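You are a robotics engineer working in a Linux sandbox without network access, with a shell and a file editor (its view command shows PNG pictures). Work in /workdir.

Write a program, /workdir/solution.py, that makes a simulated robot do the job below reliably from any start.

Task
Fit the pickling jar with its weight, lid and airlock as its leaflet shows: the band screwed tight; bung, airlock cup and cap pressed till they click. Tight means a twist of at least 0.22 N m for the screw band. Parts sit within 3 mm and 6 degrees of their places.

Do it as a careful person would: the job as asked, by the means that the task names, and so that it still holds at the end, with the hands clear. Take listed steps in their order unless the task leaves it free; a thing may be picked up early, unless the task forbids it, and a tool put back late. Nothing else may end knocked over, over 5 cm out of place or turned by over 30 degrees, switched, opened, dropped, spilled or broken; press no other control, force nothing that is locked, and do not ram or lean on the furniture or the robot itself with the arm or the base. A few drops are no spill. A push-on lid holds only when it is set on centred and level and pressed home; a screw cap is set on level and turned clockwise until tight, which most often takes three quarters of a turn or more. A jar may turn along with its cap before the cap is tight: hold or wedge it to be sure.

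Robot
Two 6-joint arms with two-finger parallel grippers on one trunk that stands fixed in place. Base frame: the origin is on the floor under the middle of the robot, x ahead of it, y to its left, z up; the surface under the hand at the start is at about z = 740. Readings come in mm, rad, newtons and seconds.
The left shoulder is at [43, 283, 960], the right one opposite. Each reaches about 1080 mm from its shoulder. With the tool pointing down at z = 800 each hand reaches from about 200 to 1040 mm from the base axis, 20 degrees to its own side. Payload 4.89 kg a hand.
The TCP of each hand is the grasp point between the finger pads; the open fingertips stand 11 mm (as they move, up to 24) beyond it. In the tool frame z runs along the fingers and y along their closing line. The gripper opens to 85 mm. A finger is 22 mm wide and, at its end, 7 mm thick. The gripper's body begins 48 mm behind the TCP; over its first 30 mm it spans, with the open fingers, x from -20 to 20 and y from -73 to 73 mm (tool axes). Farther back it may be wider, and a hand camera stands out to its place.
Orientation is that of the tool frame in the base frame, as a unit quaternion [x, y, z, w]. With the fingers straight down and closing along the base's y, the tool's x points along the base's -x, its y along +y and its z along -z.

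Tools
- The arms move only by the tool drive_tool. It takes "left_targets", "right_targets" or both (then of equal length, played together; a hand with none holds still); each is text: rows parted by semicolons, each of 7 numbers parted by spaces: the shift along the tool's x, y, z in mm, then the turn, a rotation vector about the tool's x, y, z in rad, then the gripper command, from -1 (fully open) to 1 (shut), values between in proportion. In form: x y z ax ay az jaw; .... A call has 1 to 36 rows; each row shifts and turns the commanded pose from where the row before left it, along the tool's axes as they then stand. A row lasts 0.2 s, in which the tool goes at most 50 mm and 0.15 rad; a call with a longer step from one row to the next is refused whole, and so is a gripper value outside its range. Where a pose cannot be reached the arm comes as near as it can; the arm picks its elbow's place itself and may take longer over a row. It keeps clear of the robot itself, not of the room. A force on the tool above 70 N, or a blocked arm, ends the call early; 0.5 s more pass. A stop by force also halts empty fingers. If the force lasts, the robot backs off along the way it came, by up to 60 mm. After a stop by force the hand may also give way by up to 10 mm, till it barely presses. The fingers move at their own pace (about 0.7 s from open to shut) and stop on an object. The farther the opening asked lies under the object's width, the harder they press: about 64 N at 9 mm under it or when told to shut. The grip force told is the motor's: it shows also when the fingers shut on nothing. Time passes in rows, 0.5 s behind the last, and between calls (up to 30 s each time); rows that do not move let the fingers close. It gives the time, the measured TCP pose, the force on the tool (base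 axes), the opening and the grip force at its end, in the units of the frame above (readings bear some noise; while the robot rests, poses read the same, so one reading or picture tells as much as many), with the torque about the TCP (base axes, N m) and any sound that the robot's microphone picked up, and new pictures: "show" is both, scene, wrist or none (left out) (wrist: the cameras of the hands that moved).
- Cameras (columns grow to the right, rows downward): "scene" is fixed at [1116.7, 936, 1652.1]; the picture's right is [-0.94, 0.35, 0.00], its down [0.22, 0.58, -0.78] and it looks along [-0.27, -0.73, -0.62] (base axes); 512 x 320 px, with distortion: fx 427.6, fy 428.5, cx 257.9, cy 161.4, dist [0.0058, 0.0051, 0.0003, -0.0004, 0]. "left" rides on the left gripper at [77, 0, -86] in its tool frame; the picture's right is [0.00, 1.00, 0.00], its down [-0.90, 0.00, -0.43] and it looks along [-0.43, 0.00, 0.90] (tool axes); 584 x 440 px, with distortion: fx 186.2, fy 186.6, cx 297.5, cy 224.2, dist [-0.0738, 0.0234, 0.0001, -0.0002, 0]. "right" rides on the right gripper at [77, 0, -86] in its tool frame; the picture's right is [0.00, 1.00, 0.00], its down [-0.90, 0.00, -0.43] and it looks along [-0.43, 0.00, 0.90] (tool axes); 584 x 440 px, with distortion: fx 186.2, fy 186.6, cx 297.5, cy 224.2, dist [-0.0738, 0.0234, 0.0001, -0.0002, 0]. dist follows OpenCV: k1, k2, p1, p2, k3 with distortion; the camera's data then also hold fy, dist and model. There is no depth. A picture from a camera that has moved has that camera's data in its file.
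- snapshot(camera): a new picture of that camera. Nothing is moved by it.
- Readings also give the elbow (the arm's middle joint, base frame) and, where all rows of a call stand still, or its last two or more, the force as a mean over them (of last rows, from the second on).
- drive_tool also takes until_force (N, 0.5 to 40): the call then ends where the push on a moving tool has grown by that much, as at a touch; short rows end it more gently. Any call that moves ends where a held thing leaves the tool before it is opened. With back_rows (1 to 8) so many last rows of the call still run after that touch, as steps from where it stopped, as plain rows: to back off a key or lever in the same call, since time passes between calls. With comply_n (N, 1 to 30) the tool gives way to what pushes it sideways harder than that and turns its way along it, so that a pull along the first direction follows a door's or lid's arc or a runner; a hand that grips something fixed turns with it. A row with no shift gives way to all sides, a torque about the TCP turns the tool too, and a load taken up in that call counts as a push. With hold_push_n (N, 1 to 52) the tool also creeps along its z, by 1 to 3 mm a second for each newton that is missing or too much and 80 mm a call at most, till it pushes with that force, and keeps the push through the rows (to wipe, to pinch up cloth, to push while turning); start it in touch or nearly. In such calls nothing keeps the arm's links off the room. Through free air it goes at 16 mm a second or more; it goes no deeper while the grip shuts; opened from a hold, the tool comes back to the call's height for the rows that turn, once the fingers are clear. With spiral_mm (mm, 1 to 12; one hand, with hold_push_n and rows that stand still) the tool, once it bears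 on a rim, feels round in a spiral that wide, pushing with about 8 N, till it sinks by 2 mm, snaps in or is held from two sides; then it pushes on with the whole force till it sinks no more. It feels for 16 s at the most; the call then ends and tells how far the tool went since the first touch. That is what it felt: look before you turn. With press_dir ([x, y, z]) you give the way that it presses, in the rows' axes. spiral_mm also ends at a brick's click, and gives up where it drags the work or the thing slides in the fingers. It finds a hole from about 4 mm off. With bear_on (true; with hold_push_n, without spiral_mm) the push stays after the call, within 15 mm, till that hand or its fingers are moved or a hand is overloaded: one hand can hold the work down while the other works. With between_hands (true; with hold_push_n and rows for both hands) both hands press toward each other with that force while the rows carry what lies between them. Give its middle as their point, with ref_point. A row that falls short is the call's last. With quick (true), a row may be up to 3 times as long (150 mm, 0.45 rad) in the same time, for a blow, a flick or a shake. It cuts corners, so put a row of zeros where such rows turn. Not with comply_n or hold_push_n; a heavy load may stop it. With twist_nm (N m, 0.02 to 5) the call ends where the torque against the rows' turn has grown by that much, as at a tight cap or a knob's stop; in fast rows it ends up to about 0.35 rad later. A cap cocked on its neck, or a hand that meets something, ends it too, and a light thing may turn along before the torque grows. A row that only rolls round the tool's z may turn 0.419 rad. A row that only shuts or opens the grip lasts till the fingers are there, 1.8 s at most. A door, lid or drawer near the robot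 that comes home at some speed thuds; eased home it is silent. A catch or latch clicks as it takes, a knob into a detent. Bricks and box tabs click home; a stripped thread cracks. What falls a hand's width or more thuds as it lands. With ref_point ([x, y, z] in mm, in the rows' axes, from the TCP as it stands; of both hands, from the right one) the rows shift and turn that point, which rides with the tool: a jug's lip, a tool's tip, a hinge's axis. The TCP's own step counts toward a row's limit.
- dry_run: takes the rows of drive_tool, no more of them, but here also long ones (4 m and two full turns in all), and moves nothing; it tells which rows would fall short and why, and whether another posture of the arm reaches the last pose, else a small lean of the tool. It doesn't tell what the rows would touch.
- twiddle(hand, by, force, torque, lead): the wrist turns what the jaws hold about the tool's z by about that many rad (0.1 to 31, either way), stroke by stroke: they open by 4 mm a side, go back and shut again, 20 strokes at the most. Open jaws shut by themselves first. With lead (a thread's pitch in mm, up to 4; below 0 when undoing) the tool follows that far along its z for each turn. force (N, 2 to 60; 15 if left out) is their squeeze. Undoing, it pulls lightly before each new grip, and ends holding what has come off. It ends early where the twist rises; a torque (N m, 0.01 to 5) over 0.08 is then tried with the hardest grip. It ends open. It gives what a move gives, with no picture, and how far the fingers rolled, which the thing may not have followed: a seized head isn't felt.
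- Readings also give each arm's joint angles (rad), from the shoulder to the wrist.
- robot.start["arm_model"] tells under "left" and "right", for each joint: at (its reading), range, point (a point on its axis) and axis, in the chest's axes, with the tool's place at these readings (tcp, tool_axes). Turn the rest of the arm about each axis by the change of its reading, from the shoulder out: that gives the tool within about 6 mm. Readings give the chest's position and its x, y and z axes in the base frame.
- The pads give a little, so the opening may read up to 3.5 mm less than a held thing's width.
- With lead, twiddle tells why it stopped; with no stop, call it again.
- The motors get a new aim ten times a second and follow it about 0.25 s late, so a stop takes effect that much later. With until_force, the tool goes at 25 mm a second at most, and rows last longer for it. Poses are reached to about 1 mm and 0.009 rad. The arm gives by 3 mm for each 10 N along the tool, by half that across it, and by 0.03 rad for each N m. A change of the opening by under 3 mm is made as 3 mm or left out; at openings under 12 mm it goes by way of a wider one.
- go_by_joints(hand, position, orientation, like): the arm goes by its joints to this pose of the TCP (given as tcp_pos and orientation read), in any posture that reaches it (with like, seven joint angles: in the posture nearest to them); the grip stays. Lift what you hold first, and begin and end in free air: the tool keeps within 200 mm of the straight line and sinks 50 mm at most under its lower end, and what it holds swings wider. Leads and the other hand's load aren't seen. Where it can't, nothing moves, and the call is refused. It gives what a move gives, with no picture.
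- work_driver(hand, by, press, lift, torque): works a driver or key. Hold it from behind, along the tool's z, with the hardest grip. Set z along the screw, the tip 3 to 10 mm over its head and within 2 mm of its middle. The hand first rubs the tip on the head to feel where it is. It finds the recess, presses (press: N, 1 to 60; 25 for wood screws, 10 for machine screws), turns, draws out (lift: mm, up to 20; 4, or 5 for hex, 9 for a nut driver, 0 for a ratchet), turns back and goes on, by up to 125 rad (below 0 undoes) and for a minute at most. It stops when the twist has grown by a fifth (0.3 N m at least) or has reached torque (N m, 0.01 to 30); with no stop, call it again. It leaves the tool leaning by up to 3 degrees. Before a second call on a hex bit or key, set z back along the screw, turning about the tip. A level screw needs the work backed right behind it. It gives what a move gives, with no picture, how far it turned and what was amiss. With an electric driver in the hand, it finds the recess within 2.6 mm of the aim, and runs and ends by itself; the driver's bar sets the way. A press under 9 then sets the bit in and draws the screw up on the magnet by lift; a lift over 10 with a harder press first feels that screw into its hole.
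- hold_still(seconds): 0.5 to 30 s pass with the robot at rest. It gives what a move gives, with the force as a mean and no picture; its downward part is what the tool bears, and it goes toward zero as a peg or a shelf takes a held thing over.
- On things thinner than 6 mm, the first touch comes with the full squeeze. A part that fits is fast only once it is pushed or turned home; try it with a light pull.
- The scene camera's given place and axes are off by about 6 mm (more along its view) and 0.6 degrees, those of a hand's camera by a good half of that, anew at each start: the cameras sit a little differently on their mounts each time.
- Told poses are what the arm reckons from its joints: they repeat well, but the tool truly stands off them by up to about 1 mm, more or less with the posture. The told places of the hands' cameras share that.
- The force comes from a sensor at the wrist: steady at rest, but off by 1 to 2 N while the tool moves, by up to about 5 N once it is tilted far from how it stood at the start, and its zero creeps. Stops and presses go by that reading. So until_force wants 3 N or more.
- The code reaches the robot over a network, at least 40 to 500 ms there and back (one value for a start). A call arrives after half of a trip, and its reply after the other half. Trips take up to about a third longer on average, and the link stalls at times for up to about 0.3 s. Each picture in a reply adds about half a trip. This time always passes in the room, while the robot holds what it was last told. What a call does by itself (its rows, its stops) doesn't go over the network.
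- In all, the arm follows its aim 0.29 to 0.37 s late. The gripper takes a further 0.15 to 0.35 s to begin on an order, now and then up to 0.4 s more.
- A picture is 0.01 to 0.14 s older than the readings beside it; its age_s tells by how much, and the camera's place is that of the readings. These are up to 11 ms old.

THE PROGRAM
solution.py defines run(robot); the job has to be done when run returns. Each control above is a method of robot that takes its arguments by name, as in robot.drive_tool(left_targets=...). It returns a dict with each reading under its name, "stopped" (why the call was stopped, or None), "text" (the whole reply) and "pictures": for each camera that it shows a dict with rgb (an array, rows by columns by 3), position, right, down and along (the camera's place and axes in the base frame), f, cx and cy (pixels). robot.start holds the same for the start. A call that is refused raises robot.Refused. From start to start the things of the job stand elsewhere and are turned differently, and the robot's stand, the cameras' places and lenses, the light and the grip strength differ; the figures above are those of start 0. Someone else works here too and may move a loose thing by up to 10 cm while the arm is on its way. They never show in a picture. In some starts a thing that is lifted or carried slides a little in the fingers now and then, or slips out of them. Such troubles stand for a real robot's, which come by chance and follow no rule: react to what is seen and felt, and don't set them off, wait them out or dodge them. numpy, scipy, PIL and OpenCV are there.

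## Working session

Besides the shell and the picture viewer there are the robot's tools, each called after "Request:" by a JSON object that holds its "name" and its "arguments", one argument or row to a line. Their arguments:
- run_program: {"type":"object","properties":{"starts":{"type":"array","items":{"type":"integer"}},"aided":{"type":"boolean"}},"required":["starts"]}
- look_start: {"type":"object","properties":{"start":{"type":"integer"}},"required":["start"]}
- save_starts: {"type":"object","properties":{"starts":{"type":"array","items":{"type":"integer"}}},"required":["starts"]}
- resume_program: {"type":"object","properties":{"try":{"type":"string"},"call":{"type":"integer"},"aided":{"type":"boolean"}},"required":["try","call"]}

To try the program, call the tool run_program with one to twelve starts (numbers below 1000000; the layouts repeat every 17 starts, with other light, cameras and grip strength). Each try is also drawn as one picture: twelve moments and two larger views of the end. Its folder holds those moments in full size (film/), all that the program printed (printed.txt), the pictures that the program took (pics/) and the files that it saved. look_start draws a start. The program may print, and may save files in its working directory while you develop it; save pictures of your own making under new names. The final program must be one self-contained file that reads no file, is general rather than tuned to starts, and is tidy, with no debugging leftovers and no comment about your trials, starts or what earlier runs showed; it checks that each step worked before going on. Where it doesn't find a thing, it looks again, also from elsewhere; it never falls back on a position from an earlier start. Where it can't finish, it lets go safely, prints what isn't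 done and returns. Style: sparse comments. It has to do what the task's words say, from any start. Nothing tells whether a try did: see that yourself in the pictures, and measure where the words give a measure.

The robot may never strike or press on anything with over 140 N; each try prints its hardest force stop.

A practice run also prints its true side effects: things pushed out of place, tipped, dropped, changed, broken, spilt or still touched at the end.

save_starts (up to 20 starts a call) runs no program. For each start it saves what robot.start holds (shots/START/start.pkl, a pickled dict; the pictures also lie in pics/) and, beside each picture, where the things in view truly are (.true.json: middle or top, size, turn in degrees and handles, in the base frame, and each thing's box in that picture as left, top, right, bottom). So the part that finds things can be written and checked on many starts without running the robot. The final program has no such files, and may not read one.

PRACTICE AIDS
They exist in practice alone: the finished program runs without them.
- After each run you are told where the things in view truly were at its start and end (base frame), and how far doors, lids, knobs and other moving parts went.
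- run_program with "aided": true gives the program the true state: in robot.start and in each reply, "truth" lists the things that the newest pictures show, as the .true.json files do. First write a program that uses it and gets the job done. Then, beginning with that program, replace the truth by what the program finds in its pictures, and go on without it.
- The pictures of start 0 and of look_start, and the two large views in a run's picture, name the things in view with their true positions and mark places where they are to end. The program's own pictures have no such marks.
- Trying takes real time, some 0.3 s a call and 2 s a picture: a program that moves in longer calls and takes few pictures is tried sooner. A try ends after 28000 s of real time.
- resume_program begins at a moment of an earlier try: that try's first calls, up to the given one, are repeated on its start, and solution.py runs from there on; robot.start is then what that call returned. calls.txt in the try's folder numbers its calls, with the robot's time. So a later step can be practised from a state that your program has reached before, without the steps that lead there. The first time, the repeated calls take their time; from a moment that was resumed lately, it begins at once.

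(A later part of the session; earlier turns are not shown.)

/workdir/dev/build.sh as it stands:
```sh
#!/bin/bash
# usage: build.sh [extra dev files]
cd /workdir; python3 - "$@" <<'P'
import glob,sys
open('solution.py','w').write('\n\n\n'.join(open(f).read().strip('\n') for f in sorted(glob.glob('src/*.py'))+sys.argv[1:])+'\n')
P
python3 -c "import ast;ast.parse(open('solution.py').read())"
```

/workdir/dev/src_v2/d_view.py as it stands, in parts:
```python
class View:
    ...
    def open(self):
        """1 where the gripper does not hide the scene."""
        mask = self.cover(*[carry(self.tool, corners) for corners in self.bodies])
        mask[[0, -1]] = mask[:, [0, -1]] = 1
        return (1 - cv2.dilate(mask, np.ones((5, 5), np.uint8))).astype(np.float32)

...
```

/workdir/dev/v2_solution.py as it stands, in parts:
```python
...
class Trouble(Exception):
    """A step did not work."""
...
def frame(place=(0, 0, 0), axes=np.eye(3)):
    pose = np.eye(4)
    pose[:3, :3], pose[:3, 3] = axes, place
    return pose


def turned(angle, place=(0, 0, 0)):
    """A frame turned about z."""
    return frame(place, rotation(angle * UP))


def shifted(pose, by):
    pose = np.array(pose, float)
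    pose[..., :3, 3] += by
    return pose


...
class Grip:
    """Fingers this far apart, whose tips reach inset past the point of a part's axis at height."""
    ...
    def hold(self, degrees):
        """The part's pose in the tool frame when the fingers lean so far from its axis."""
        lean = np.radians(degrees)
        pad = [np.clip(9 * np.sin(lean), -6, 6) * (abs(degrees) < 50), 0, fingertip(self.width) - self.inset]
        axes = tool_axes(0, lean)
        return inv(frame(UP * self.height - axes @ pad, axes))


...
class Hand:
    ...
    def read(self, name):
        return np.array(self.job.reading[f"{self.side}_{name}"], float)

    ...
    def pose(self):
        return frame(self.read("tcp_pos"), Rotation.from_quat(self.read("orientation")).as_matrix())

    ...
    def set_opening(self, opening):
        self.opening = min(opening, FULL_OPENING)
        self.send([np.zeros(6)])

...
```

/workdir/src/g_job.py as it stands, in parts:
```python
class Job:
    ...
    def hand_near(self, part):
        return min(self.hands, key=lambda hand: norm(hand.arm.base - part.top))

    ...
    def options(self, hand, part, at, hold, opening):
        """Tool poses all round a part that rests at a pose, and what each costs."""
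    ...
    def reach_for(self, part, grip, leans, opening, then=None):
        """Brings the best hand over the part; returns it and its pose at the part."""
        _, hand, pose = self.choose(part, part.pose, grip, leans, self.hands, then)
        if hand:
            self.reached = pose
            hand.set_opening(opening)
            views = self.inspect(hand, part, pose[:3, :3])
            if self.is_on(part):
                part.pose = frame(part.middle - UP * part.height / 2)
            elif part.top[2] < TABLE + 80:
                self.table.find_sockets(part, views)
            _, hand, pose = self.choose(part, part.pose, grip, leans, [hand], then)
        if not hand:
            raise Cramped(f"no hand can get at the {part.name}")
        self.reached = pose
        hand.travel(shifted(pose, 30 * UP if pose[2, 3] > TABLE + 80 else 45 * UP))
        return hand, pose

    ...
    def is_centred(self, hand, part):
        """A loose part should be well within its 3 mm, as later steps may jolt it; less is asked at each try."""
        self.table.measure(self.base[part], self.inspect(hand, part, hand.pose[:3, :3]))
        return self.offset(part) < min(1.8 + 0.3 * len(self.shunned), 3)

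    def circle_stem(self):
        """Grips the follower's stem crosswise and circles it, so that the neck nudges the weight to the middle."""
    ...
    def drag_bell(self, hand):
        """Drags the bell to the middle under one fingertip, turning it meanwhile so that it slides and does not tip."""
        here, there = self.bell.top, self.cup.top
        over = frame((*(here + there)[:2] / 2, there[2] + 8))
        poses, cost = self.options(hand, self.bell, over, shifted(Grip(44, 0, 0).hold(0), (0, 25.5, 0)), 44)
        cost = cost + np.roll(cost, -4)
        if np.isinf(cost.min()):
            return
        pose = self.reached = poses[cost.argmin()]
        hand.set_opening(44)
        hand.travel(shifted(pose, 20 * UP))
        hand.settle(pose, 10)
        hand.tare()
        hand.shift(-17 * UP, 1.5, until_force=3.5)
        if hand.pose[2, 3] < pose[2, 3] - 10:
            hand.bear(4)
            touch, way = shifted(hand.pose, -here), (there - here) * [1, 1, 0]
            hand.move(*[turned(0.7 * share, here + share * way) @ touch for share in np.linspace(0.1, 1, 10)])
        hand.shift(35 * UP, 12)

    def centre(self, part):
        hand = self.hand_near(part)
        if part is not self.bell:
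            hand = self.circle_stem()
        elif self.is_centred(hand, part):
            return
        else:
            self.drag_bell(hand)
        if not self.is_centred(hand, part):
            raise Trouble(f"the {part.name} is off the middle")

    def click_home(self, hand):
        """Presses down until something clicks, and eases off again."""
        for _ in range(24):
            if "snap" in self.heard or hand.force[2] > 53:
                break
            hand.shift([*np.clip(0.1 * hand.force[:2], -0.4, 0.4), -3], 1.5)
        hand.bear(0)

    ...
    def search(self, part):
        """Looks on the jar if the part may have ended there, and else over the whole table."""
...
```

```bash
cd /workdir; grep 'drag_bell\|EXP' runs/028_start670/log.txt | grep -v 'travel\|set_open' | sed 's/  */ /g;s/<drag_bell//;s/<centre//g;s/ w44.[0-9]\/[0-9]//' | cut -c1-90 | awk '/settle/{l=$0;next} {if(l)print l; l=""; print}'; grep -B3 -A3 "off the middle" runs/028_start674/log.txt | cut -c1-130; grep "insp . weight" runs/028*/log.txt | grep ' 849' | cut -c9-110; grep -n "cup is not in sight" -B12 runs/028_start664/log.txt | grep -v ' c[0-9]' | cut -c1-140;  grep "stock cup" runs/028_start664/log.txt
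```

```text
EXP start [ 1. -0.] true [0. 0.] jar [823. 8.] w [ 1. -1.]
 c450 787.2 l move<settle [799.3 -0.2 979.4] F [ 0. -0.1 -0.5] T-0.01 q-0.86 
 c451 790.3 l shift [799.4 -0.5 967.6] F [ 0.1 -0.6 0.5] T-0.01 q-0.86 stopped in row 11 (
 c452 791.4 l shift<bear [799.4 -0.6 967.5] F [ 0. -0.6 2.3] T0.00 q-0.86 
 c453 794.2 l move [809.5 -15.3 967.2] F [ 0.4 -1. 3.4] T-0.05 q-0.15 
 c454 795.7 l shift [ 809.4 -15.6 1001.5] F [-0.2 -0.5 -0.5] T-0.01 q-0.15 
EXP 0 want [-2.4 -1.5] got [-0.1 -1.8] now [ 0.8 -1.8] true [ 1. -1.] jar [823. 8.] w [ 1.
 c464 812.3 l move<settle [799.6 -1.1 979.2] F [ 0.2 -0.4 -0.4] T-0.02 q-0.86 
 c465 815.2 l shift [800.1 -1.6 967.5] F [-0.3 -0.3 0.5] T-0.01 q-0.86 stopped in row 11 (
 c466 816.3 l shift<bear [800. -1.7 967.4] F [-0.2 -0.7 2. ] T-0.02 q-0.86 
 c467 819.1 l move [810.3 -13. 967.6] F [-0.4 -0.8 2.8] T-0.03 q-0.15 
 c468 820.7 l shift [ 810.5 -13. 1001.1] F [ 0. -0.6 -0.6] T-0.01 q-0.15 
EXP 1 want [-0.8 1.8] got [0.4 2.1] now [1.2 0.3] true [2. 0.] jar [823. 8.] w [ 1. -1.]
 c478 837.0 l move<settle [798.2 -0.1 979.3] F [ 0.4 -0.5 -0.5] T-0.01 q-0.87 
 c479 840.2 l shift [798.6 -1. 967.3] F [ 0.6 -0.2 0.1] T0.00 q-0.87 stopped in row 12 (le
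 c480 841.3 l shift<bear [798.1 -0.5 967.1] F [ 1.1 -1.4 4. ] T-0.02 q-0.87 
 c481 844.1 l move [812.4 -12.4 966.9] F [ 0.1 -1. 3.9] T-0.04 q-0.15 
 c482 845.6 l shift [ 813.2 -12.5 1000.5] F [ 0.7 -0.3 -0.3] T-0.02 q-0.15 
EXP 2 want [ 2.8 -0. ] got [ 0.3 -0.9] now [ 1.4 -0.6] true [2. 0.] jar [823. 8.] w [ 1. -
 c492 862.5 l move<settle [800.3 3.8 980. ] F [ 0.1 -0.4 -0.4] T-0.01 q-1.05 
 c493 865.6 l shift [799.9 3.5 967.4] F [ 0.3 -0.3 0.5] T-0.01 q-1.05 stopped in row 12 (l
 c494 866.6 l shift<bear [799.8 3.4 967.2] F [ 0.1 -0.7 4.1] T-0.01 q-1.05 
 c495 869.5 l move [807.2 -11.5 967.1] F [ 0.4 -0.7 4.3] T-0.06 q-0.33 
 c496 870.9 l shift [ 807. -10.6 1000.3] F [-0.1 -0.4 -0.4] T-0.03 q-0.33 
EXP 3 want [-1.4 0.6] got [0.6 0.6] now [ 2.1 -0. ] true [ 2. -1.] jar [823. 8.] w [ 1. -1
 c503 881.9 l move<settle [799.5 8.2 979.6] F [ 0.3 -1.1 0.3] T-0.02 q-1.23 
 c504 885.2 l shift [799.6 7.7 967.2] F [ 0.1 -0.5 0.7] T0.00 q-1.23 stopped in row 12 (le
 c505 886.2 l shift<bear [799.8 8.4 967.2] F [-0.6 -1. 3.2] T-0.03 q-1.23 
 c506 889.1 l move [803.5 -8.7 966.9] F [ 0.1 -1.4 3.1] T-0.04 q-0.50 
 c507 890.6 l shift [802.8 -8.5 999.9] F [ 0.5 -0.7 -0.7] T-0.02 q-0.50 
EXP 4 want [-2.8 -0.1] got [-0.1 -0.1] now [ 2. -0.1] true [ 2. -1.] jar [823. 8.] w [ 1. 
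 c521 911.9 l move<settle [800.1 3.2 978.9] F [ 0.2 -0.2 -0.4] T-0.01 q-1.05 
 c522 915.0 l shift [800.2 2.4 967.3] F [-0.2 -0.6 0.5] T-0.02 q-1.05 stopped in row 12 (l
 c523 916.1 l shift<bear [800.2 2.3 967.1] F [-0.6 -0.6 3.9] T-0.02 q-1.05 
 c524 918.9 l move [807.7 -12.4 966.9] F [-0.2 -0.5 2.6] T-0.04 q-0.33 
 c525 920.4 l shift [ 808. -12.5 1000.3] F [-0.1 -0.5 -0.7] T-0.03 q-0.33 
   M match_astray weight 0.43 [732.  -27.2 882.8] tilt 0 ERR [-6.  -0.2 33.8] 0
   insp 2 weight [737.2 -27.2 849. ] tilt 0 ERR [-0.8 -0.2  0. ] 0 mz -3.2
   M measure jar 0.78 [739.4 -27.4 807.5] tilt 0 ERR [ 0.4 -0.4  0.5] 0
Trying again: the weight is off the middle.
  c131 227.7 r shift<let_go [737.2 -98.5 949.5] F [-0.6  0.5 -0.4] T-0.01 w17.2/0 q1.30  
  c132 228.7 r set_opening<reach_for<grasp [737.3 -98.5 949.5] F [-0.4 -0.1 -0.4] T-0.01 w17.2/0 q1.30  
  c133 230.2 r move<travel<inspect [808.2 -52.4 918. ] F [-1.1 -0.3 -0.1] T0.00 w17.2/0 q1.17  
_start663/log.txt:   insp 2 weight [834.  -31.5 849. ] tilt 0 ERR [-0.   1.5  0. ] 0 mz -1.6
_start663/log.txt:   insp 2 weight [833.7 -31.8 849. ] tilt 0 ERR [-0.3  0.2  0. ] 0 mz -1.6
_start664/log.txt:   insp 2 weight [683.8 -64.1 849. ] tilt 0 ERR [0.8 0.9 0. ] 0 mz 4.3
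_start664/log.txt:   insp 2 weight [684.2 -64.2 849. ] tilt 0 ERR [ 2.2 -0.2  0. ] 0 mz 4.3
_start666/log.txt:   insp 2 weight [727.4  83.9 849. ] tilt 0 ERR [-0.6  1.9  0. ] 0 mz -0.5
_start666/log.txt:   insp 2 weight [726.4  83.6 849. ] tilt 0 ERR [-1.6  0.6  0. ] 0 mz -0.5
_start668/log.txt:   insp 2 weight [619.8  -9.4 849. ] tilt 0 ERR [-0.2 -0.4  0. ] 0 mz 6.5
_start668/log.txt:   insp 2 weight [618.8 -10.9 849. ] tilt 0 ERR [-0.2  0.1  0. ] 0 mz 6.5
_start670/log.txt:   insp 2 weight [825.8   7.4 849. ] tilt 0 ERR [1.8 0.4 0. ] 0 mz 0.8
_start670/log.txt:   insp 2 weight [823.8   6.7 849. ] tilt 0 ERR [-0.2 -0.3  0. ] 0 mz 0.8
_start674/log.txt:   insp 2 weight [737.5 -25.7 849. ] tilt 0 ERR [0.5 0.3 0. ] 0 mz -3.2
_start674/log.txt:   insp 2 weight [737.2 -27.2 849. ] tilt 0 ERR [-0.8 -0.2  0. ] 0 mz -3.2
_start674/log.txt:   insp 2 weight [738.3 -26.  849. ] tilt 0 ERR [-0.7  1.   0. ] 0 mz -3.2
436-   M measure bung 0.90 [684.8 -62.8 890.3] tilt 0 ERR [-0.2  0.2 -0.7] 0
437-   insp 2 bung [684.8 -62.8 890.3] tilt 0 ERR [-0.2  0.2 -0.7] 0 mz 4.7
438-FITTED bung 554.5
439:Trying again: the cup is not in sight.
   stock cup None
   stock cup [702.  167.3 763. ] tilt 90 ERR [-13.  -15.7   0. ] -0
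```

```bash
cd /workdir; cat > dev/t_drag.py <<'E'
import re,glob,sys,numpy as np
np.set_printoptions(suppress=True,precision=2)
v=lambda s: np.array(s.split(),float); X=[];Y=[];Z=[]
for f in sorted(glob.glob(f'/workdir/runs/{sys.argv[1]}*/log.txt')):
    prev=None
    for l in open(f):
        m=re.search(r'(\S+)<drag_bell\S* \[([^\]]*)\]',l)
        if m:
            if m.group(1)=='move': a,b=prev,v(m.group(2))
            prev=v(m.group(2))
        m=re.match(r'EXP (\d) want \[([^\]]*)\] got \[([^\]]*)\] now \[([^\]]*)\].*jar \[([^\]]*)\]',l)
        if m:
            want,got,now,jar=[v(m.group(i)) for i in(2,3,4,5)]
            y=jar-(a+b)[:2]/2; y/=np.linalg.norm(y); B=np.array([[-y[1],y[0]],y])
            X.append([*(B@want),1]); Y.append(B@got); Z.append(int(m.group(1))%2)
            if Z[-1]: print(f[-11:-8],'want',B@want,'got',B@got,'now %.1f'%np.linalg.norm(now))
X,Y,Z=map(np.array,(X,Y,Z))
for s in(Z==0,Z==1,Z>-1):
    G=np.linalg.lstsq(X[s],Y[s],rcond=None)[0]; print(G.T.ravel(),(Y[s]-X[s]@G).std(0))
E
python3 dev/t_drag.py 028
```

```text
663 want [-1.71  1.69] got [-2.12  1.88] now 0.4
663 want [ 1.56 -1.01] got [0.78 0.34] now 1.6
664 want [-0.8   1.83] got [-1.57  1.6 ] now 0.8
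664 want [-0.07  2.12] got [0.02 1.92] now 0.2
666 want [-0.26 -1.99] got [-0.49 -2.97] now 1.0
666 want [0.21 2.33] got [0.17 1.7 ] now 0.7
668 want [-1.76 -1.15] got [-0.33 -1.81] now 1.6
668 want [-0.6  2.3] got [0.43 3.33] now 1.5
670 want [1.89 0.57] got [1.33 1.67] now 1.2
670 want [ 1.25 -0.88] got [0.2  0.83] now 2.1
674 want [ 0.72 -2.08] got [ 1.   -0.89] now 1.2
674 want [ 0.54 -2.14] got [ 0.37 -1.35] now 0.8
[ 0.54  0.35 -0.24 -0.29  0.43  0.04] [0.62 0.67]
[ 0.64 -0.06 -0.06  0.5   0.99  0.35] [0.59 0.66]
[ 0.57  0.25 -0.2  -0.05  0.59  0.17] [0.74 0.92]
```

```bash
cd /workdir; export OMP_NUM_THREADS=1 OPENBLAS_NUM_THREADS=1; python3 - <<'E'
s=open('src/g_job.py').read()
a=s.index('    def centre(self, part):'); b=s.index('    def click_home')
s=s[:a]+'''    def centre(self, part):
        if part is self.bell:
            hand = self.hand_near(part)
            if self.is_centred(hand, part):
                return
            self.drag_bell(hand)
        else:
            hand = self.circle_stem()
        if not self.is_centred(hand, part):
            raise Trouble(f"the {part.name} is off the middle")

'''+s[b:]
s=s.replace('''        over = frame((*(here + there)[:2] / 2, there[2] + 8))
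        poses, cost = self.options(hand, self.bell, over, shifted(Grip(44, 0, 0).hold(0), (0, 25.5, 0)), 44)
        cost = cost + np.roll(cost, -4)
''','''        over, opening, steps = frame((*(here + there)[:2] / 2, there[2] + 8)), 44, 4
        under_finger = shifted(Grip(opening, 0, 0).hold(0), (0, opening / 2 + 3.5, 0))
        poses, cost = self.options(hand, self.bell, over, under_finger, opening)
        cost, turn = cost + np.roll(cost, -steps), steps * 2 * np.pi / len(poses)
''').replace("hand.set_opening(44)","hand.set_opening(opening)").replace("turned(0.7 * share,","turned(share * turn,")
s=s.replace("        if hand.pose[2, 3] < pose[2, 3] - 10:\n","        if hand.pose[2, 3] < pose[2, 3] - 10:  # past the cup's rim\n")
open('src/g_job.py','w').write(s)
E
dev/build.sh; diff dev/v2_solution.py solution.py; awk 'length>120' solution.py | wc -l; timeout 300 python3 dev/fake.py q 0 7 | cut -c1-200; cp solution.py dev/v3_solution.py
```

```text
1158a1159,1161
>     def hand_near(self, part):
>         return min(self.hands, key=lambda hand: norm(hand.arm.base - part.top))
> 
1160c1163
<         self.inspect(min(self.hands, key=lambda hand: norm(hand.arm.base - part.top)), part, DOWN)
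---
>         self.inspect(self.hand_near(part), part, DOWN)
1391c1394,1399
<     def centre(self, part):
---
>     def is_centred(self, hand, part):
>         """A loose part should be well within its 3 mm, as later steps may jolt it; less is asked at each try."""
>         self.table.measure(self.base[part], self.inspect(hand, part, hand.pose[:3, :3]))
>         return self.offset(part) < min(1.8 + 0.3 * len(self.shunned), 3)
> 
>     def circle_stem(self):
1404,1405c1412,1443
<         self.table.measure(self.jar, self.inspect(hand, part, hand.pose[:3, :3]))
<         if self.offset(part) > 2.5:
---
>         return hand
> 
>     def drag_bell(self, hand):
>         """Drags the bell to the middle under one fingertip, turning it meanwhile so that it slides and does not tip."""
>         here, there = self.bell.top, self.cup.top
>         over, opening, steps = frame((*(here + there)[:2] / 2, there[2] + 8)), 44, 4
>         under_finger = shifted(Grip(opening, 0, 0).hold(0), (0, opening / 2 + 3.5, 0))
>         poses, cost = self.options(hand, self.bell, over, under_finger, opening)
>         cost, turn = cost + np.roll(cost, -steps), steps * 2 * np.pi / len(poses)
>         if np.isinf(cost.min()):
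>             return
>         pose = self.reached = poses[cost.argmin()]
>         hand.set_opening(opening)
>         hand.travel(shifted(pose, 20 * UP))
>         hand.settle(pose, 10)
>         hand.tare()
>         hand.shift(-17 * UP, 1.5, until_force=3.5)
>         if hand.pose[2, 3] < pose[2, 3] - 10:  # past the cup's rim
>             hand.bear(4)
>             touch, way = shifted(hand.pose, -here), (there - here) * [1, 1, 0]
>             hand.move(*[turned(share * turn, here + share * way) @ touch for share in np.linspace(0.1, 1, 10)])
>         hand.shift(35 * UP, 12)
> 
>     def centre(self, part):
>         if part is self.bell:
>             hand = self.hand_near(part)
>             if self.is_centred(hand, part):
>                 return
>             self.drag_bell(hand)
>         else:
>             hand = self.circle_stem()
>         if not self.is_centred(hand, part):
1502c1540
<         if part is self.weight or (part is self.follower and self.offset(part) > 1.2):
---
>         if part in (self.weight, self.bell) or (part is self.follower and self.offset(part) > 1.2):
0
0 rows 2210 calls 296 cpu 5 leaflet 99 20 picks 8 jar240 bung240 ['no airlock tray', 'drag 6 [0.3 1.  0.4 1.4 1.6 0.1]']
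7 rows 1985 calls 289 cpu 5 leaflet 86 20 picks 8 jar240 jar240 jar240 jar240 bung240 ['no jar lid tray', 'drag 6 [ 0.4  1.1  0.3  1.4  1.6 -0.2]']
```

Request:
{"name": "run_program", "arguments": {
  "starts": [682,684,686,688,689,690,692,693,694,695,696],
  "aided": false
}}

```text
start 682: the program ran to its end; ended at 888 s after 551 calls; force stops 0; side effects: none; picture: runs/029_start682/film.png
truly, at the start (base frame, mm): pickling jar middle [606.0, -75.0, 807.0], turned 173.0 degrees; pickle follower middle [693.0, -214.0, 766.0], turned 23.0 degrees; stone weight middle [685.0, -428.0, 753.0], turned -109.0 degrees; pickling lid middle [623.0, -233.0, 756.0], turned 90.0 degrees; airlock bell middle [592.0, 115.0, 766.0], turned -47.0 degrees; screw band middle [717.0, -327.0, 754.0], turned 0.0 degrees; rubber bung middle [658.0, 87.0, 756.0], turned -88.0 degrees; airlock cup middle [635.0, 179.0, 763.0], turned -1.0 degrees; airlock cap middle [754.0, 250.0, 746.0], turned 171.0 degrees; airlock tray middle [658.0, 105.0, 751.0], turned 96.0 degrees; jar lid tray middle [670.0, -280.0, 746.0], turned 90.0 degrees; green t-shirt middle [591.0, -562.0, 772.0], its own corners (two of the hem, then the upper outer ends) [[595.0, -641.0, 741.0], [587.0, -569.0, 741.0], [689.0, -513.0, 741.0], [514.0, -617.0, 741.0]], the middle of its top edge [613.0, -478.0, 745.0], 21% lying open; pickling leaflet middle [414.0, -51.0, 873.0], turned 87.0 degrees
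truly, at the end (base frame, mm): pickling jar middle [606.0, -74.0, 807.0], turned 166.0 degrees; stone weight middle [606.0, -75.0, 849.0], turned -77.0 degrees; pickling lid middle [607.0, -75.0, 879.0], turned 103.0 degrees; airlock bell middle [607.0, -74.0, 925.0], turned -25.0 degrees; screw band middle [606.0, -74.0, 872.0], turned -83.0 degrees; rubber bung middle [607.0, -74.0, 890.0], turned -96.0 degrees; airlock cup middle [607.0, -74.0, 916.0], turned -146.0 degrees; airlock cap middle [607.0, -74.0, 948.0], turned 141.0 degrees; green t-shirt middle [591.0, -562.0, 772.0], its own corners (two of the hem, then the upper outer ends) [[595.0, -641.0, 741.0], [587.0, -569.0, 741.0], [689.0, -513.0, 741.0], [514.0, -617.0, 741.0]], the middle of its top edge [613.0, -478.0, 745.0], 21% lying open; jar lid tray middle [670.0, -280.0, 746.0], turned 90.0 degrees
Trying again: the fingers missed the bung.
Trying again: the bung is not where it was.
The jar is fitted.

start 684: the program ran to its end; ended at 1269 s after 701 calls; force stops 0; side effects: none; picture: runs/029_start684/film.png
truly, at the start (base frame, mm): pickling jar middle [747.0, -3.0, 807.0], turned -1.0 degrees; pickle follower middle [881.0, -123.0, 766.0], turned -149.0 degrees; stone weight middle [791.0, -254.0, 759.0], turned 110.0 degrees; pickling lid middle [773.0, -133.0, 756.0], turned 90.0 degrees; airlock bell middle [828.0, 263.0, 766.0], turned 130.0 degrees; screw band middle [867.0, -227.0, 754.0], turned 0.0 degrees; rubber bung middle [784.0, 217.0, 756.0], turned -159.0 degrees; airlock cup middle [966.0, 166.0, 757.0], turned -6.0 degrees; airlock cap middle [923.0, 360.0, 746.0], turned -117.0 degrees; pickling leaflet middle [576.0, 19.0, 873.0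], turned 94.0 degrees; jar lid tray middle [820.0, -180.0, 746.0], turned 90.0 degrees
truly, at the end (base frame, mm): pickling jar middle [747.0, -1.0, 807.0], turned -3.0 degrees; pickle follower middle [747.0, -1.0, 852.0], turned -144.0 degrees; stone weight middle [748.0, -1.0, 849.0], turned 131.0 degrees; pickling lid middle [747.0, 0.0, 879.0], turned 97.0 degrees; airlock bell middle [746.0, 1.0, 925.0], turned -26.0 degrees; screw band middle [747.0, -1.0, 872.0], turned -80.0 degrees; rubber bung middle [748.0, 0.0, 890.0], turned -173.0 degrees; airlock cup middle [748.0, 0.0, 916.0], turned 36.0 degrees; airlock cap middle [748.0, 0.0, 948.0], turned -147.0 degrees; green t-shirt middle [741.0, -462.0, 772.0], its own corners (two of the hem, then the upper outer ends) [[745.0, -541.0, 741.0], [737.0, -469.0, 741.0], [839.0, -413.0, 741.0], [664.0, -517.0, 741.0]], the middle of its top edge [763.0, -378.0, 745.0], 21% lying open
Trying again: the weight is off the middle.
Trying again: the cup is not where it was.
Trying again: the bell left the fingers.
The jar is fitted.

start 686: the program ran to its end; ended at 906 s after 489 calls; force stops 0; side effects: none; picture: runs/029_start686/film.png
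truly, at the start (base frame, mm): pickling jar middle [651.0, -41.0, 807.0], turned 64.0 degrees; pickle follower middle [789.0, -157.0, 766.0], turned 9.0 degrees; stone weight middle [693.0, -246.0, 759.0], turned 90.0 degrees; pickling lid middle [673.0, -183.0, 756.0], turned 90.0 degrees; airlock bell middle [674.0, 152.0, 766.0], turned -53.0 degrees; screw band middle [767.0, -277.0, 754.0], turned 0.0 degrees; rubber bung middle [735.0, 160.0, 756.0], turned -15.0 degrees; airlock cup middle [628.0, 234.0, 779.0], turned 48.0 degrees; airlock cap middle [796.0, 204.0, 752.0], turned 17.0 degrees; airlock tray middle [723.0, 169.0, 751.0], turned 94.0 degrees; pickling leaflet middle [464.0, -67.0, 873.0], turned 90.0 degrees; jar lid tray middle [720.0, -230.0, 746.0], turned 90.0 degrees
truly, at the end (base frame, mm): pickling jar middle [651.0, -39.0, 807.0], turned 61.0 degrees; pickle follower middle [650.0, -38.0, 852.0], turned 16.0 degrees; stone weight middle [649.0, -37.0, 849.0], turned 99.0 degrees; pickling lid middle [651.0, -38.0, 879.0], turned 95.0 degrees; airlock bell middle [651.0, -37.0, 925.0], turned -69.0 degrees; screw band middle [651.0, -39.0, 872.0], turned -94.0 degrees; rubber bung middle [652.0, -38.0, 890.0], turned -23.0 degrees; airlock cup middle [652.0, -38.0, 916.0], turned 27.0 degrees; airlock cap middle [652.0, -38.0, 948.0], turned -3.0 degrees; green t-shirt middle [641.0, -512.0, 772.0], its own corners (two of the hem, then the upper outer ends) [[645.0, -591.0, 741.0], [637.0, -519.0, 741.0], [739.0, -463.0, 741.0], [564.0, -567.0, 741.0]], the middle of its top edge [663.0, -428.0, 745.0], 21% lying open
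Trying again: the weight left the fingers.
The jar is fitted.

start 688: the program ran to its end; ended at 752 s after 455 calls; force stops 0; side effects: none; picture: runs/029_start688/film.png
truly, at the start (base frame, mm): pickling jar middle [731.0, 8.0, 807.0], turned 36.0 degrees; pickle follower middle [817.0, -133.0, 766.0], turned 90.0 degrees; stone weight middle [742.0, -207.0, 759.0], turned -174.0 degrees; pickling lid middle [723.0, -133.0, 756.0], turned 90.0 degrees; airlock bell middle [783.0, 294.0, 766.0], turned 161.0 degrees; screw band middle [750.0, -322.0, 748.0], turned -7.0 degrees; rubber bung middle [812.0, 111.0, 751.0], turned -147.0 degrees; airlock cup middle [706.0, 206.0, 763.0], turned -20.0 degrees; airlock cap middle [805.0, 383.0, 746.0], turned 30.0 degrees; jar lid tray middle [770.0, -180.0, 746.0], turned 90.0 degrees; pickling leaflet middle [524.0, 5.0, 873.0], turned 89.0 degrees; green t-shirt middle [691.0, -462.0, 772.0], its own corners (two of the hem, then the upper outer ends) [[695.0, -541.0, 741.0], [687.0, -469.0, 741.0], [789.0, -413.0, 741.0], [614.0, -517.0, 741.0]], the middle of its top edge [713.0, -378.0, 745.0], 21% lying open
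truly, at the end (base frame, mm): pickling jar middle [732.0, 8.0, 807.0], turned 30.0 degrees; stone weight middle [732.0, 7.0, 849.0], turned -160.0 degrees; pickling lid middle [733.0, 7.0, 879.0], turned 94.0 degrees; airlock bell middle [734.0, 6.0, 925.0], turned 145.0 degrees; screw band middle [732.0, 8.0, 872.0], turned -77.0 degrees; rubber bung middle [734.0, 7.0, 890.0], turned -151.0 degrees; airlock cup middle [734.0, 7.0, 916.0], turned 72.0 degrees; airlock cap middle [734.0, 7.0, 948.0], turned 0.0 degrees; green t-shirt middle [691.0, -462.0, 772.0], its own corners (two of the hem, then the upper outer ends) [[695.0, -541.0, 741.0], [687.0, -469.0, 741.0], [789.0, -413.0, 741.0], [614.0, -517.0, 741.0]], the middle of its top edge [713.0, -378.0, 745.0], 21% lying open
The jar is fitted.

start 689: the program ran to its end; ended at 1217 s after 698 calls; force stops 0; side effects: none; picture: runs/029_start689/film.png
truly, at the start (base frame, mm): pickling jar middle [830.0, 107.0, 807.0], turned 180.0 degrees; pickle follower middle [867.0, -83.0, 766.0], turned 90.0 degrees; stone weight middle [774.0, -271.0, 753.0], turned -136.0 degrees; pickling lid middle [773.0, -83.0, 756.0], turned 90.0 degrees; airlock bell middle [841.0, 227.0, 766.0], turned -108.0 degrees; screw band middle [800.0, -168.0, 754.0], turned -55.0 degrees; rubber bung middle [907.0, 252.0, 756.0], turned -80.0 degrees; airlock cup middle [679.0, 240.0, 757.0], turned -179.0 degrees; airlock cap middle [865.0, 429.0, 746.0], turned 35.0 degrees; pickling leaflet middle [570.0, 159.0, 873.0], turned 91.0 degrees; airlock tray middle [820.0, 270.0, 751.0], turned 90.0 degrees; jar lid tray middle [820.0, -130.0, 746.0], turned 90.0 degrees
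truly, at the end (base frame, mm): pickling jar middle [830.0, 108.0, 807.0], turned 175.0 degrees; stone weight middle [830.0, 108.0, 849.0], turned 127.0 degrees; pickling lid middle [830.0, 108.0, 879.0], turned 90.0 degrees; airlock bell middle [830.0, 108.0, 925.0], turned -118.0 degrees; screw band middle [830.0, 108.0, 872.0], turned 12.0 degrees; rubber bung middle [830.0, 109.0, 890.0], turned -87.0 degrees; airlock cup middle [830.0, 109.0, 916.0], turned 136.0 degrees; airlock cap middle [830.0, 108.0, 948.0], turned 15.0 degrees; green t-shirt middle [741.0, -412.0, 772.0], its own corners (two of the hem, then the upper outer ends) [[745.0, -491.0, 741.0], [737.0, -419.0, 741.0], [839.0, -363.0, 741.0], [664.0, -467.0, 741.0]], the middle of its top edge [763.0, -328.0, 745.0], 21% lying open
Trying again: the weight left the fingers.
Trying again: the lid is not where it was.
The jar is fitted.

start 690: the program ran to its end; ended at 680 s after 464 calls; force stops 0; side effects: none; picture: runs/029_start690/film.png
truly, at the start (base frame, mm): pickling jar middle [762.0, -29.0, 807.0], turned 154.0 degrees; pickle follower middle [798.0, -183.0, 766.0], turned -61.0 degrees; stone weight middle [733.0, -292.0, 759.0], turned 175.0 degrees; pickling lid middle [723.0, -183.0, 756.0], turned 90.0 degrees; airlock bell middle [738.0, 182.0, 766.0], turned -98.0 degrees; screw band middle [817.0, -277.0, 754.0], turned 0.0 degrees; rubber bung middle [690.0, 220.0, 756.0], turned 36.0 degrees; airlock cup middle [895.0, 166.0, 757.0], turned -4.0 degrees; airlock cap middle [810.0, 203.0, 752.0], turned -34.0 degrees; pickling leaflet middle [534.0, 17.0, 873.0], turned 90.0 degrees; airlock tray middle [770.0, 185.0, 751.0], turned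 89.0 degrees; jar lid tray middle [770.0, -230.0, 746.0], turned 90.0 degrees
truly, at the end (base frame, mm): pickling jar middle [770.0, -31.0, 807.0], turned 125.0 degrees; stone weight middle [770.0, -32.0, 849.0], turned 170.0 degrees; pickling lid middle [771.0, -31.0, 879.0], turned 77.0 degrees; airlock bell middle [772.0, -31.0, 925.0], turned -120.0 degrees; screw band middle [770.0, -31.0, 872.0], turned -104.0 degrees; rubber bung middle [771.0, -31.0, 890.0], turned 4.0 degrees; airlock cup middle [771.0, -31.0, 916.0], turned 101.0 degrees; airlock cap middle [771.0, -31.0, 948.0], turned -57.0 degrees; green t-shirt middle [691.0, -512.0, 772.0], its own corners (two of the hem, then the upper outer ends) [[695.0, -591.0, 741.0], [687.0, -519.0, 741.0], [789.0, -463.0, 741.0], [614.0, -567.0, 741.0]], the middle of its top edge [713.0, -428.0, 745.0], 21% lying open
The jar is fitted.

start 692: the program ran to its end; ended at 747 s after 478 calls; force stops 0; side effects: none; picture: runs/029_start692/film.png
truly, at the start (base frame, mm): pickling jar middle [707.0, -44.0, 807.0], turned 70.0 degrees; pickle follower middle [817.0, -183.0, 766.0], turned 90.0 degrees; stone weight middle [741.0, -249.0, 759.0], turned -78.0 degrees; pickling lid middle [723.0, -183.0, 756.0], turned 90.0 degrees; airlock bell middle [705.0, 193.0, 766.0], turned 86.0 degrees; screw band middle [817.0, -277.0, 754.0], turned 0.0 degrees; rubber bung middle [841.0, 93.0, 756.0], turned -145.0 degrees; airlock cup middle [640.0, 61.0, 757.0], turned -152.0 degrees; airlock cap middle [861.0, 309.0, 746.0], turned 109.0 degrees; pickling leaflet middle [511.0, -66.0, 873.0], turned 89.0 degrees; jar lid tray middle [770.0, -230.0, 746.0], turned 90.0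 degrees; airlock tray middle [770.0, 170.0, 751.0], turned 90.0 degrees; green t-shirt middle [691.0, -512.0, 772.0], its own corners (two of the hem, then the upper outer ends) [[695.0, -591.0, 741.0], [687.0, -519.0, 741.0], [789.0, -463.0, 741.0], [614.0, -567.0, 741.0]], the middle of its top edge [713.0, -428.0, 745.0], 21% lying open
truly, at the end (base frame, mm): pickling jar middle [709.0, -44.0, 807.0], turned 67.0 degrees; stone weight middle [710.0, -44.0, 849.0], turned -62.0 degrees; pickling lid middle [710.0, -43.0, 879.0], turned 94.0 degrees; airlock bell middle [710.0, -42.0, 925.0], turned 80.0 degrees; screw band middle [709.0, -44.0, 872.0], turned -81.0 degrees; rubber bung middle [710.0, -43.0, 890.0], turned -157.0 degrees; airlock cup middle [710.0, -43.0, 916.0], turned -148.0 degrees; airlock cap middle [710.0, -43.0, 948.0], turned 80.0 degrees; green t-shirt middle [691.0, -512.0, 772.0], its own corners (two of the hem, then the upper outer ends) [[695.0, -591.0, 741.0], [687.0, -519.0, 741.0], [789.0, -463.0, 741.0], [614.0, -567.0, 741.0]], the middle of its top edge [713.0, -428.0, 745.0], 21% lying open
The jar is fitted.

start 693: the program ran to its end; ended at 749 s after 473 calls; force stops 0; side effects: none; picture: runs/029_start693/film.png
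truly, at the start (base frame, mm): pickling jar middle [742.0, -3.0, 807.0], turned -179.0 degrees; pickle follower middle [794.0, -109.0, 766.0], turned -13.0 degrees; stone weight middle [662.0, -313.0, 753.0], turned 126.0 degrees; pickling lid middle [723.0, -133.0, 756.0], turned 90.0 degrees; airlock bell middle [733.0, 188.0, 766.0], turned -145.0 degrees; screw band middle [817.0, -227.0, 754.0], turned 0.0 degrees; rubber bung middle [726.0, 235.0, 756.0], turned -97.0 degrees; airlock cup middle [700.0, 287.0, 763.0], turned 118.0 degrees; airlock cap middle [824.0, 373.0, 746.0], turned -97.0 degrees; pickling leaflet middle [513.0, 24.0, 873.0], turned 90.0 degrees; jar lid tray middle [770.0, -180.0, 746.0], turned 90.0 degrees; airlock tray middle [770.0, 220.0, 751.0], turned 90.0 degrees; green t-shirt middle [691.0, -462.0, 772.0], its own corners (two of the hem, then the upper outer ends) [[695.0, -541.0, 741.0], [687.0, -469.0, 741.0], [789.0, -413.0, 741.0], [614.0, -517.0, 741.0]], the middle of its top edge [713.0, -378.0, 745.0], 21% lying open
truly, at the end (base frame, mm): pickling jar middle [742.0, -2.0, 807.0], turned 179.0 degrees; stone weight middle [742.0, -2.0, 849.0], turned 144.0 degrees; pickling lid middle [742.0, -2.0, 879.0], turned 96.0 degrees; airlock bell middle [741.0, -2.0, 925.0], turned -155.0 degrees; screw band middle [742.0, -2.0, 872.0], turned -79.0 degrees; rubber bung middle [742.0, -2.0, 890.0], turned -111.0 degrees; airlock cup middle [742.0, -2.0, 916.0], turned -131.0 degrees; airlock cap middle [742.0, -2.0, 948.0], turned -128.0 degrees; green t-shirt middle [691.0, -462.0, 772.0], its own corners (two of the hem, then the upper outer ends) [[695.0, -541.0, 741.0], [687.0, -469.0, 741.0], [789.0, -413.0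, 741.0], [614.0, -517.0, 741.0]], the middle of its top edge [713.0, -378.0, 745.0], 21% lying open
The jar is fitted.

start 694: the program ran to its end; ended at 904 s after 519 calls; force stops 0; side effects: none; picture: runs/029_start694/film.png
truly, at the start (base frame, mm): pickling jar middle [841.0, -21.0, 807.0], turned 131.0 degrees; pickle follower middle [867.0, -181.0, 766.0], turned 92.0 degrees; stone weight middle [755.0, -304.0, 759.0], turned -177.0 degrees; pickling lid middle [773.0, -184.0, 756.0], turned 92.0 degrees; airlock bell middle [751.0, 172.0, 766.0], turned 89.0 degrees; screw band middle [866.0, -255.0, 754.0], turned 77.0 degrees; rubber bung middle [856.0, 91.0, 756.0], turned -123.0 degrees; airlock cup middle [812.0, 244.0, 763.0], turned 1.0 degrees; airlock cap middle [1011.0, 192.0, 746.0], turned -33.0 degrees; pickling leaflet middle [566.0, -3.0, 873.0], turned 92.0 degrees; airlock tray middle [820.0, 170.0, 751.0], turned 90.0 degrees; green t-shirt middle [741.0, -512.0, 772.0], its own corners (two of the hem, then the upper outer ends) [[745.0, -591.0, 741.0], [737.0, -519.0, 741.0], [839.0, -463.0, 741.0], [664.0, -567.0, 741.0]], the middle of its top edge [763.0, -428.0, 745.0], 21% lying open; jar lid tray middle [822.0, -229.0, 746.0], turned 92.0 degrees
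truly, at the end (base frame, mm): pickling jar middle [843.0, -19.0, 807.0], turned 123.0 degrees; stone weight middle [844.0, -18.0, 849.0], turned -164.0 degrees; pickling lid middle [843.0, -19.0, 879.0], turned 93.0 degrees; airlock bell middle [843.0, -18.0, 925.0], turned 69.0 degrees; screw band middle [843.0, -19.0, 872.0], turned -7.0 degrees; rubber bung middle [843.0, -19.0, 890.0], turned -107.0 degrees; airlock cup middle [843.0, -19.0, 916.0], turned -8.0 degrees; airlock cap middle [843.0, -19.0, 948.0], turned -44.0 degrees; green t-shirt middle [741.0, -512.0, 772.0], its own corners (two of the hem, then the upper outer ends) [[745.0, -591.0, 741.0], [737.0, -519.0, 741.0], [839.0, -463.0, 741.0], [664.0, -567.0, 741.0]], the middle of its top edge [763.0, -428.0, 745.0], 21% lying open
Trying again: the follower has been moved.
Trying again: the follower is not where it was.
The jar is fitted.

start 695: the program ran to its end; ended at 867 s after 550 calls; force stops 0; side effects: none; picture: runs/029_start695/film.png
truly, at the start (base frame, mm): pickling jar middle [684.0, 64.0, 807.0], turned -164.0 degrees; pickle follower middle [767.0, -83.0, 766.0], turned 90.0 degrees; stone weight middle [629.0, -275.0, 753.0], turned -30.0 degrees; pickling lid middle [673.0, -83.0, 756.0], turned 90.0 degrees; airlock bell middle [699.0, 236.0, 766.0], turned 44.0 degrees; screw band middle [658.0, -179.0, 754.0], turned 17.0 degrees; rubber bung middle [767.0, 223.0, 756.0], turned 0.0 degrees; airlock cup middle [682.0, 288.0, 763.0], turned -153.0 degrees; airlock cap middle [759.0, 286.0, 752.0], turned 52.0 degrees; airlock tray middle [720.0, 270.0, 751.0], turned 90.0 degrees; pickling leaflet middle [486.0, 88.0, 873.0], turned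 89.0 degrees; jar lid tray middle [720.0, -130.0, 746.0], turned 90.0 degrees; green t-shirt middle [641.0, -412.0, 772.0], its own corners (two of the hem, then the upper outer ends) [[645.0, -491.0, 741.0], [637.0, -419.0, 741.0], [739.0, -363.0, 741.0], [564.0, -467.0, 741.0]], the middle of its top edge [663.0, -328.0, 745.0], 21% lying open
truly, at the end (base frame, mm): pickling jar middle [684.0, 65.0, 807.0], turned -171.0 degrees; pickle follower middle [683.0, 65.0, 852.0], turned 92.0 degrees; stone weight middle [684.0, 64.0, 849.0], turned -9.0 degrees; pickling lid middle [683.0, 65.0, 879.0], turned 92.0 degrees; airlock bell middle [683.0, 65.0, 925.0], turned 31.0 degrees; screw band middle [684.0, 65.0, 872.0], turned -66.0 degrees; rubber bung middle [684.0, 65.0, 890.0], turned -17.0 degrees; airlock cup middle [684.0, 65.0, 916.0], turned 130.0 degrees; airlock cap middle [684.0, 65.0, 948.0], turned 32.0 degrees; green t-shirt middle [641.0, -412.0, 772.0], its own corners (two of the hem, then the upper outer ends) [[645.0, -491.0, 741.0], [637.0, -419.0, 741.0], [739.0, -363.0, 741.0], [564.0, -467.0, 741.0]], the middle of its top edge [663.0, -328.0, 745.0], 21% lying open
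The jar is fitted.

start 696: the program ran to its end; ended at 692 s after 459 calls; force stops 0; side effects: none; picture: runs/029_start696/film.png
truly, at the start (base frame, mm): pickling jar middle [715.0, -100.0, 807.0], turned 49.0 degrees; pickle follower middle [767.0, -233.0, 766.0], turned 90.0 degrees; stone weight middle [656.0, -294.0, 759.0], turned 91.0 degrees; pickling lid middle [673.0, -233.0, 756.0], turned 90.0 degrees; airlock bell middle [707.0, 104.0, 766.0], turned 76.0 degrees; screw band middle [767.0, -327.0, 754.0], turned 0.0 degrees; rubber bung middle [793.0, 31.0, 756.0], turned -175.0 degrees; airlock cup middle [639.0, 72.0, 763.0], turned -36.0 degrees; airlock cap middle [826.0, 254.0, 746.0], turned 75.0 degrees; jar lid tray middle [720.0, -280.0, 746.0], turned 90.0 degrees; pickling leaflet middle [479.0, -75.0, 873.0], turned 87.0 degrees; green t-shirt middle [641.0, -562.0, 772.0], its own corners (two of the hem, then the upper outer ends) [[645.0, -641.0, 741.0], [637.0, -569.0, 741.0], [739.0, -513.0, 741.0], [564.0, -617.0, 741.0]], the middle of its top edge [663.0, -478.0, 745.0], 21% lying open; airlock tray middle [712.0, 111.0, 751.0], turned 86.0 degrees
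truly, at the end (base frame, mm): pickling jar middle [718.0, -99.0, 807.0], turned 43.0 degrees; pickle follower middle [718.0, -98.0, 852.0], turned 93.0 degrees; stone weight middle [717.0, -99.0, 849.0], turned 105.0 degrees; pickling lid middle [718.0, -99.0, 879.0], turned 94.0 degrees; airlock bell middle [719.0, -99.0, 925.0], turned 69.0 degrees; screw band middle [718.0, -99.0, 872.0], turned -85.0 degrees; rubber bung middle [719.0, -99.0, 890.0], turned 177.0 degrees; airlock cup middle [719.0, -99.0, 916.0], turned -67.0 degrees; airlock cap middle [719.0, -99.0, 948.0], turned 43.0 degrees; green t-shirt middle [641.0, -562.0, 772.0], its own corners (two of the hem, then the upper outer ends) [[645.0, -641.0, 741.0], [637.0, -569.0, 741.0], [739.0, -513.0, 741.0], [564.0, -617.0, 741.0]], the middle of its top edge [663.0, -478.0, 745.0], 21% lying open
The jar is fitted.
```

```bash
cd /workdir; export OMP_NUM_THREADS=1 OPENBLAS_NUM_THREADS=1; cat dev/t_jar.py; ls runs/029_start690/film; python3 - <<'E'
import cv2,glob,numpy as np
ims=[]
for d in sorted(glob.glob('/workdir/runs/029_*')):
    f=sorted(glob.glob(d+'/pics/*.png'))[-1]; im=cv2.imread(f)[100:340,260:500].copy(); cv2.putText(im,d[-3:],(4,16),0,.6,(255,0,255),2); ims.append(im)
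ims.append(0*im); cv2.imwrite('/workdir/v/m1.png',np.vstack([np.hstack(ims[:6]),np.hstack(ims[6:])]))
L=[l.split() for l in open('/workdir/runs/029_start690/calls.txt')]
L=[l for l in L if l[0].isdigit()]
print(' '.join('%s:%.1f%s'%(b[0],float(b[1])-float(a[1]),'P' if b[3][0]=='s' else '') for a,b in zip(L[170:275],L[171:])))
E
```

```text
exec(open('/workdir/dev/t_scatter.py').read().split("if __name__")[0])
for run in sys.argv[1:]:
    try: G=groups(load(run))
    except Exception as e: continue
    G=[g[i:i+16] for g in G for i in range(0,len(g),16) if len(g[i:i+16])>10]
    for k,S in enumerate(G[:4]):
        tb=Table(); T=S[-1]['all']; t=T['pickling leaflet']; tb.leaflet=frame((*t['centre'][:2],TABLE),rotation([0,0,np.radians(t['yaw']-90)])); LOG.clear()
        V=[view(e,e['mount'] if k else mount(run,e['side'])) for e in S]; tb.find_trays(V); o=tb.overhead(V); p=tb.jar
        tb.find(p,p.rests,V,o,[],.36); c=T['pickling jar']['centre']
        i=int(np.argmin([norm(l[2]-c)-20*l[1] for l in LOG])); print('%s.%d e%.0f #%d %.2f'%(run[-3:],k,-1 if p.pose is None else norm(p.middle-c),i,LOG[i][1]-SP['jar'][i][1]/2),end=' | ',flush=True)
00_0s.png
01_23s.png
02_48s.png
03_104s.png
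04_134s.png
05_169s.png
06_211s.png
07_262s.png
08_335s.png
09_464s.png
10_576s.png
11_680s.png
172:0.1P 173:1.9 174:2.5 175:0.1P 176:1.4 177:0.0P 178:3.3 179:2.0 180:0.0P 181:2.1 182:0.9 183:1.0 184:0.9 185:1.5 186:0.1P 187:1.7 188:2.6 189:0.0P 190:1.7 191:0.0P 192:1.7 193:0.9 194:0.1P 195:1.0 196:0.9 197:2.8 198:1.6 199:1.3 200:1.4 201:1.6 202:0.0P 203:1.6 204:0.1P 205:1.3 206:1.6 207:0.0P 208:1.4 209:0.1P 210:1.7 211:1.3 212:0.1P 213:2.3 214:0.9 215:0.9 216:0.9 217:1.6 218:1.1 219:9.1 220:1.2 221:0.9 222:1.3 223:1.0 224:3.9 225:1.5 226:1.2 227:9.9 228:5.1 229:1.2 230:0.9 231:1.3 232:1.0 233:3.9 234:1.5 235:1.1 236:1.0 237:4.1 238:1.3 239:0.9 240:1.5 241:1.4 242:1.3 243:1.3 244:1.4 245:1.1 246:1.3 247:1.6 248:0.9 249:0.9 250:1.6 251:1.4 252:1.3 253:1.3 254:0.1P 255:1.4 256:0.1P 257:2.1 258:4.8 259:3.5 260:0.1P 261:2.2 262:0.1P 263:2.9 264:2.0 265:0.1P 266:2.0 267:1.2 268:1.5 269:0.1P 270:1.6 271:2.4 272:0.1P 273:2.5 274:0.1P 275:1.8 276:1.1
```

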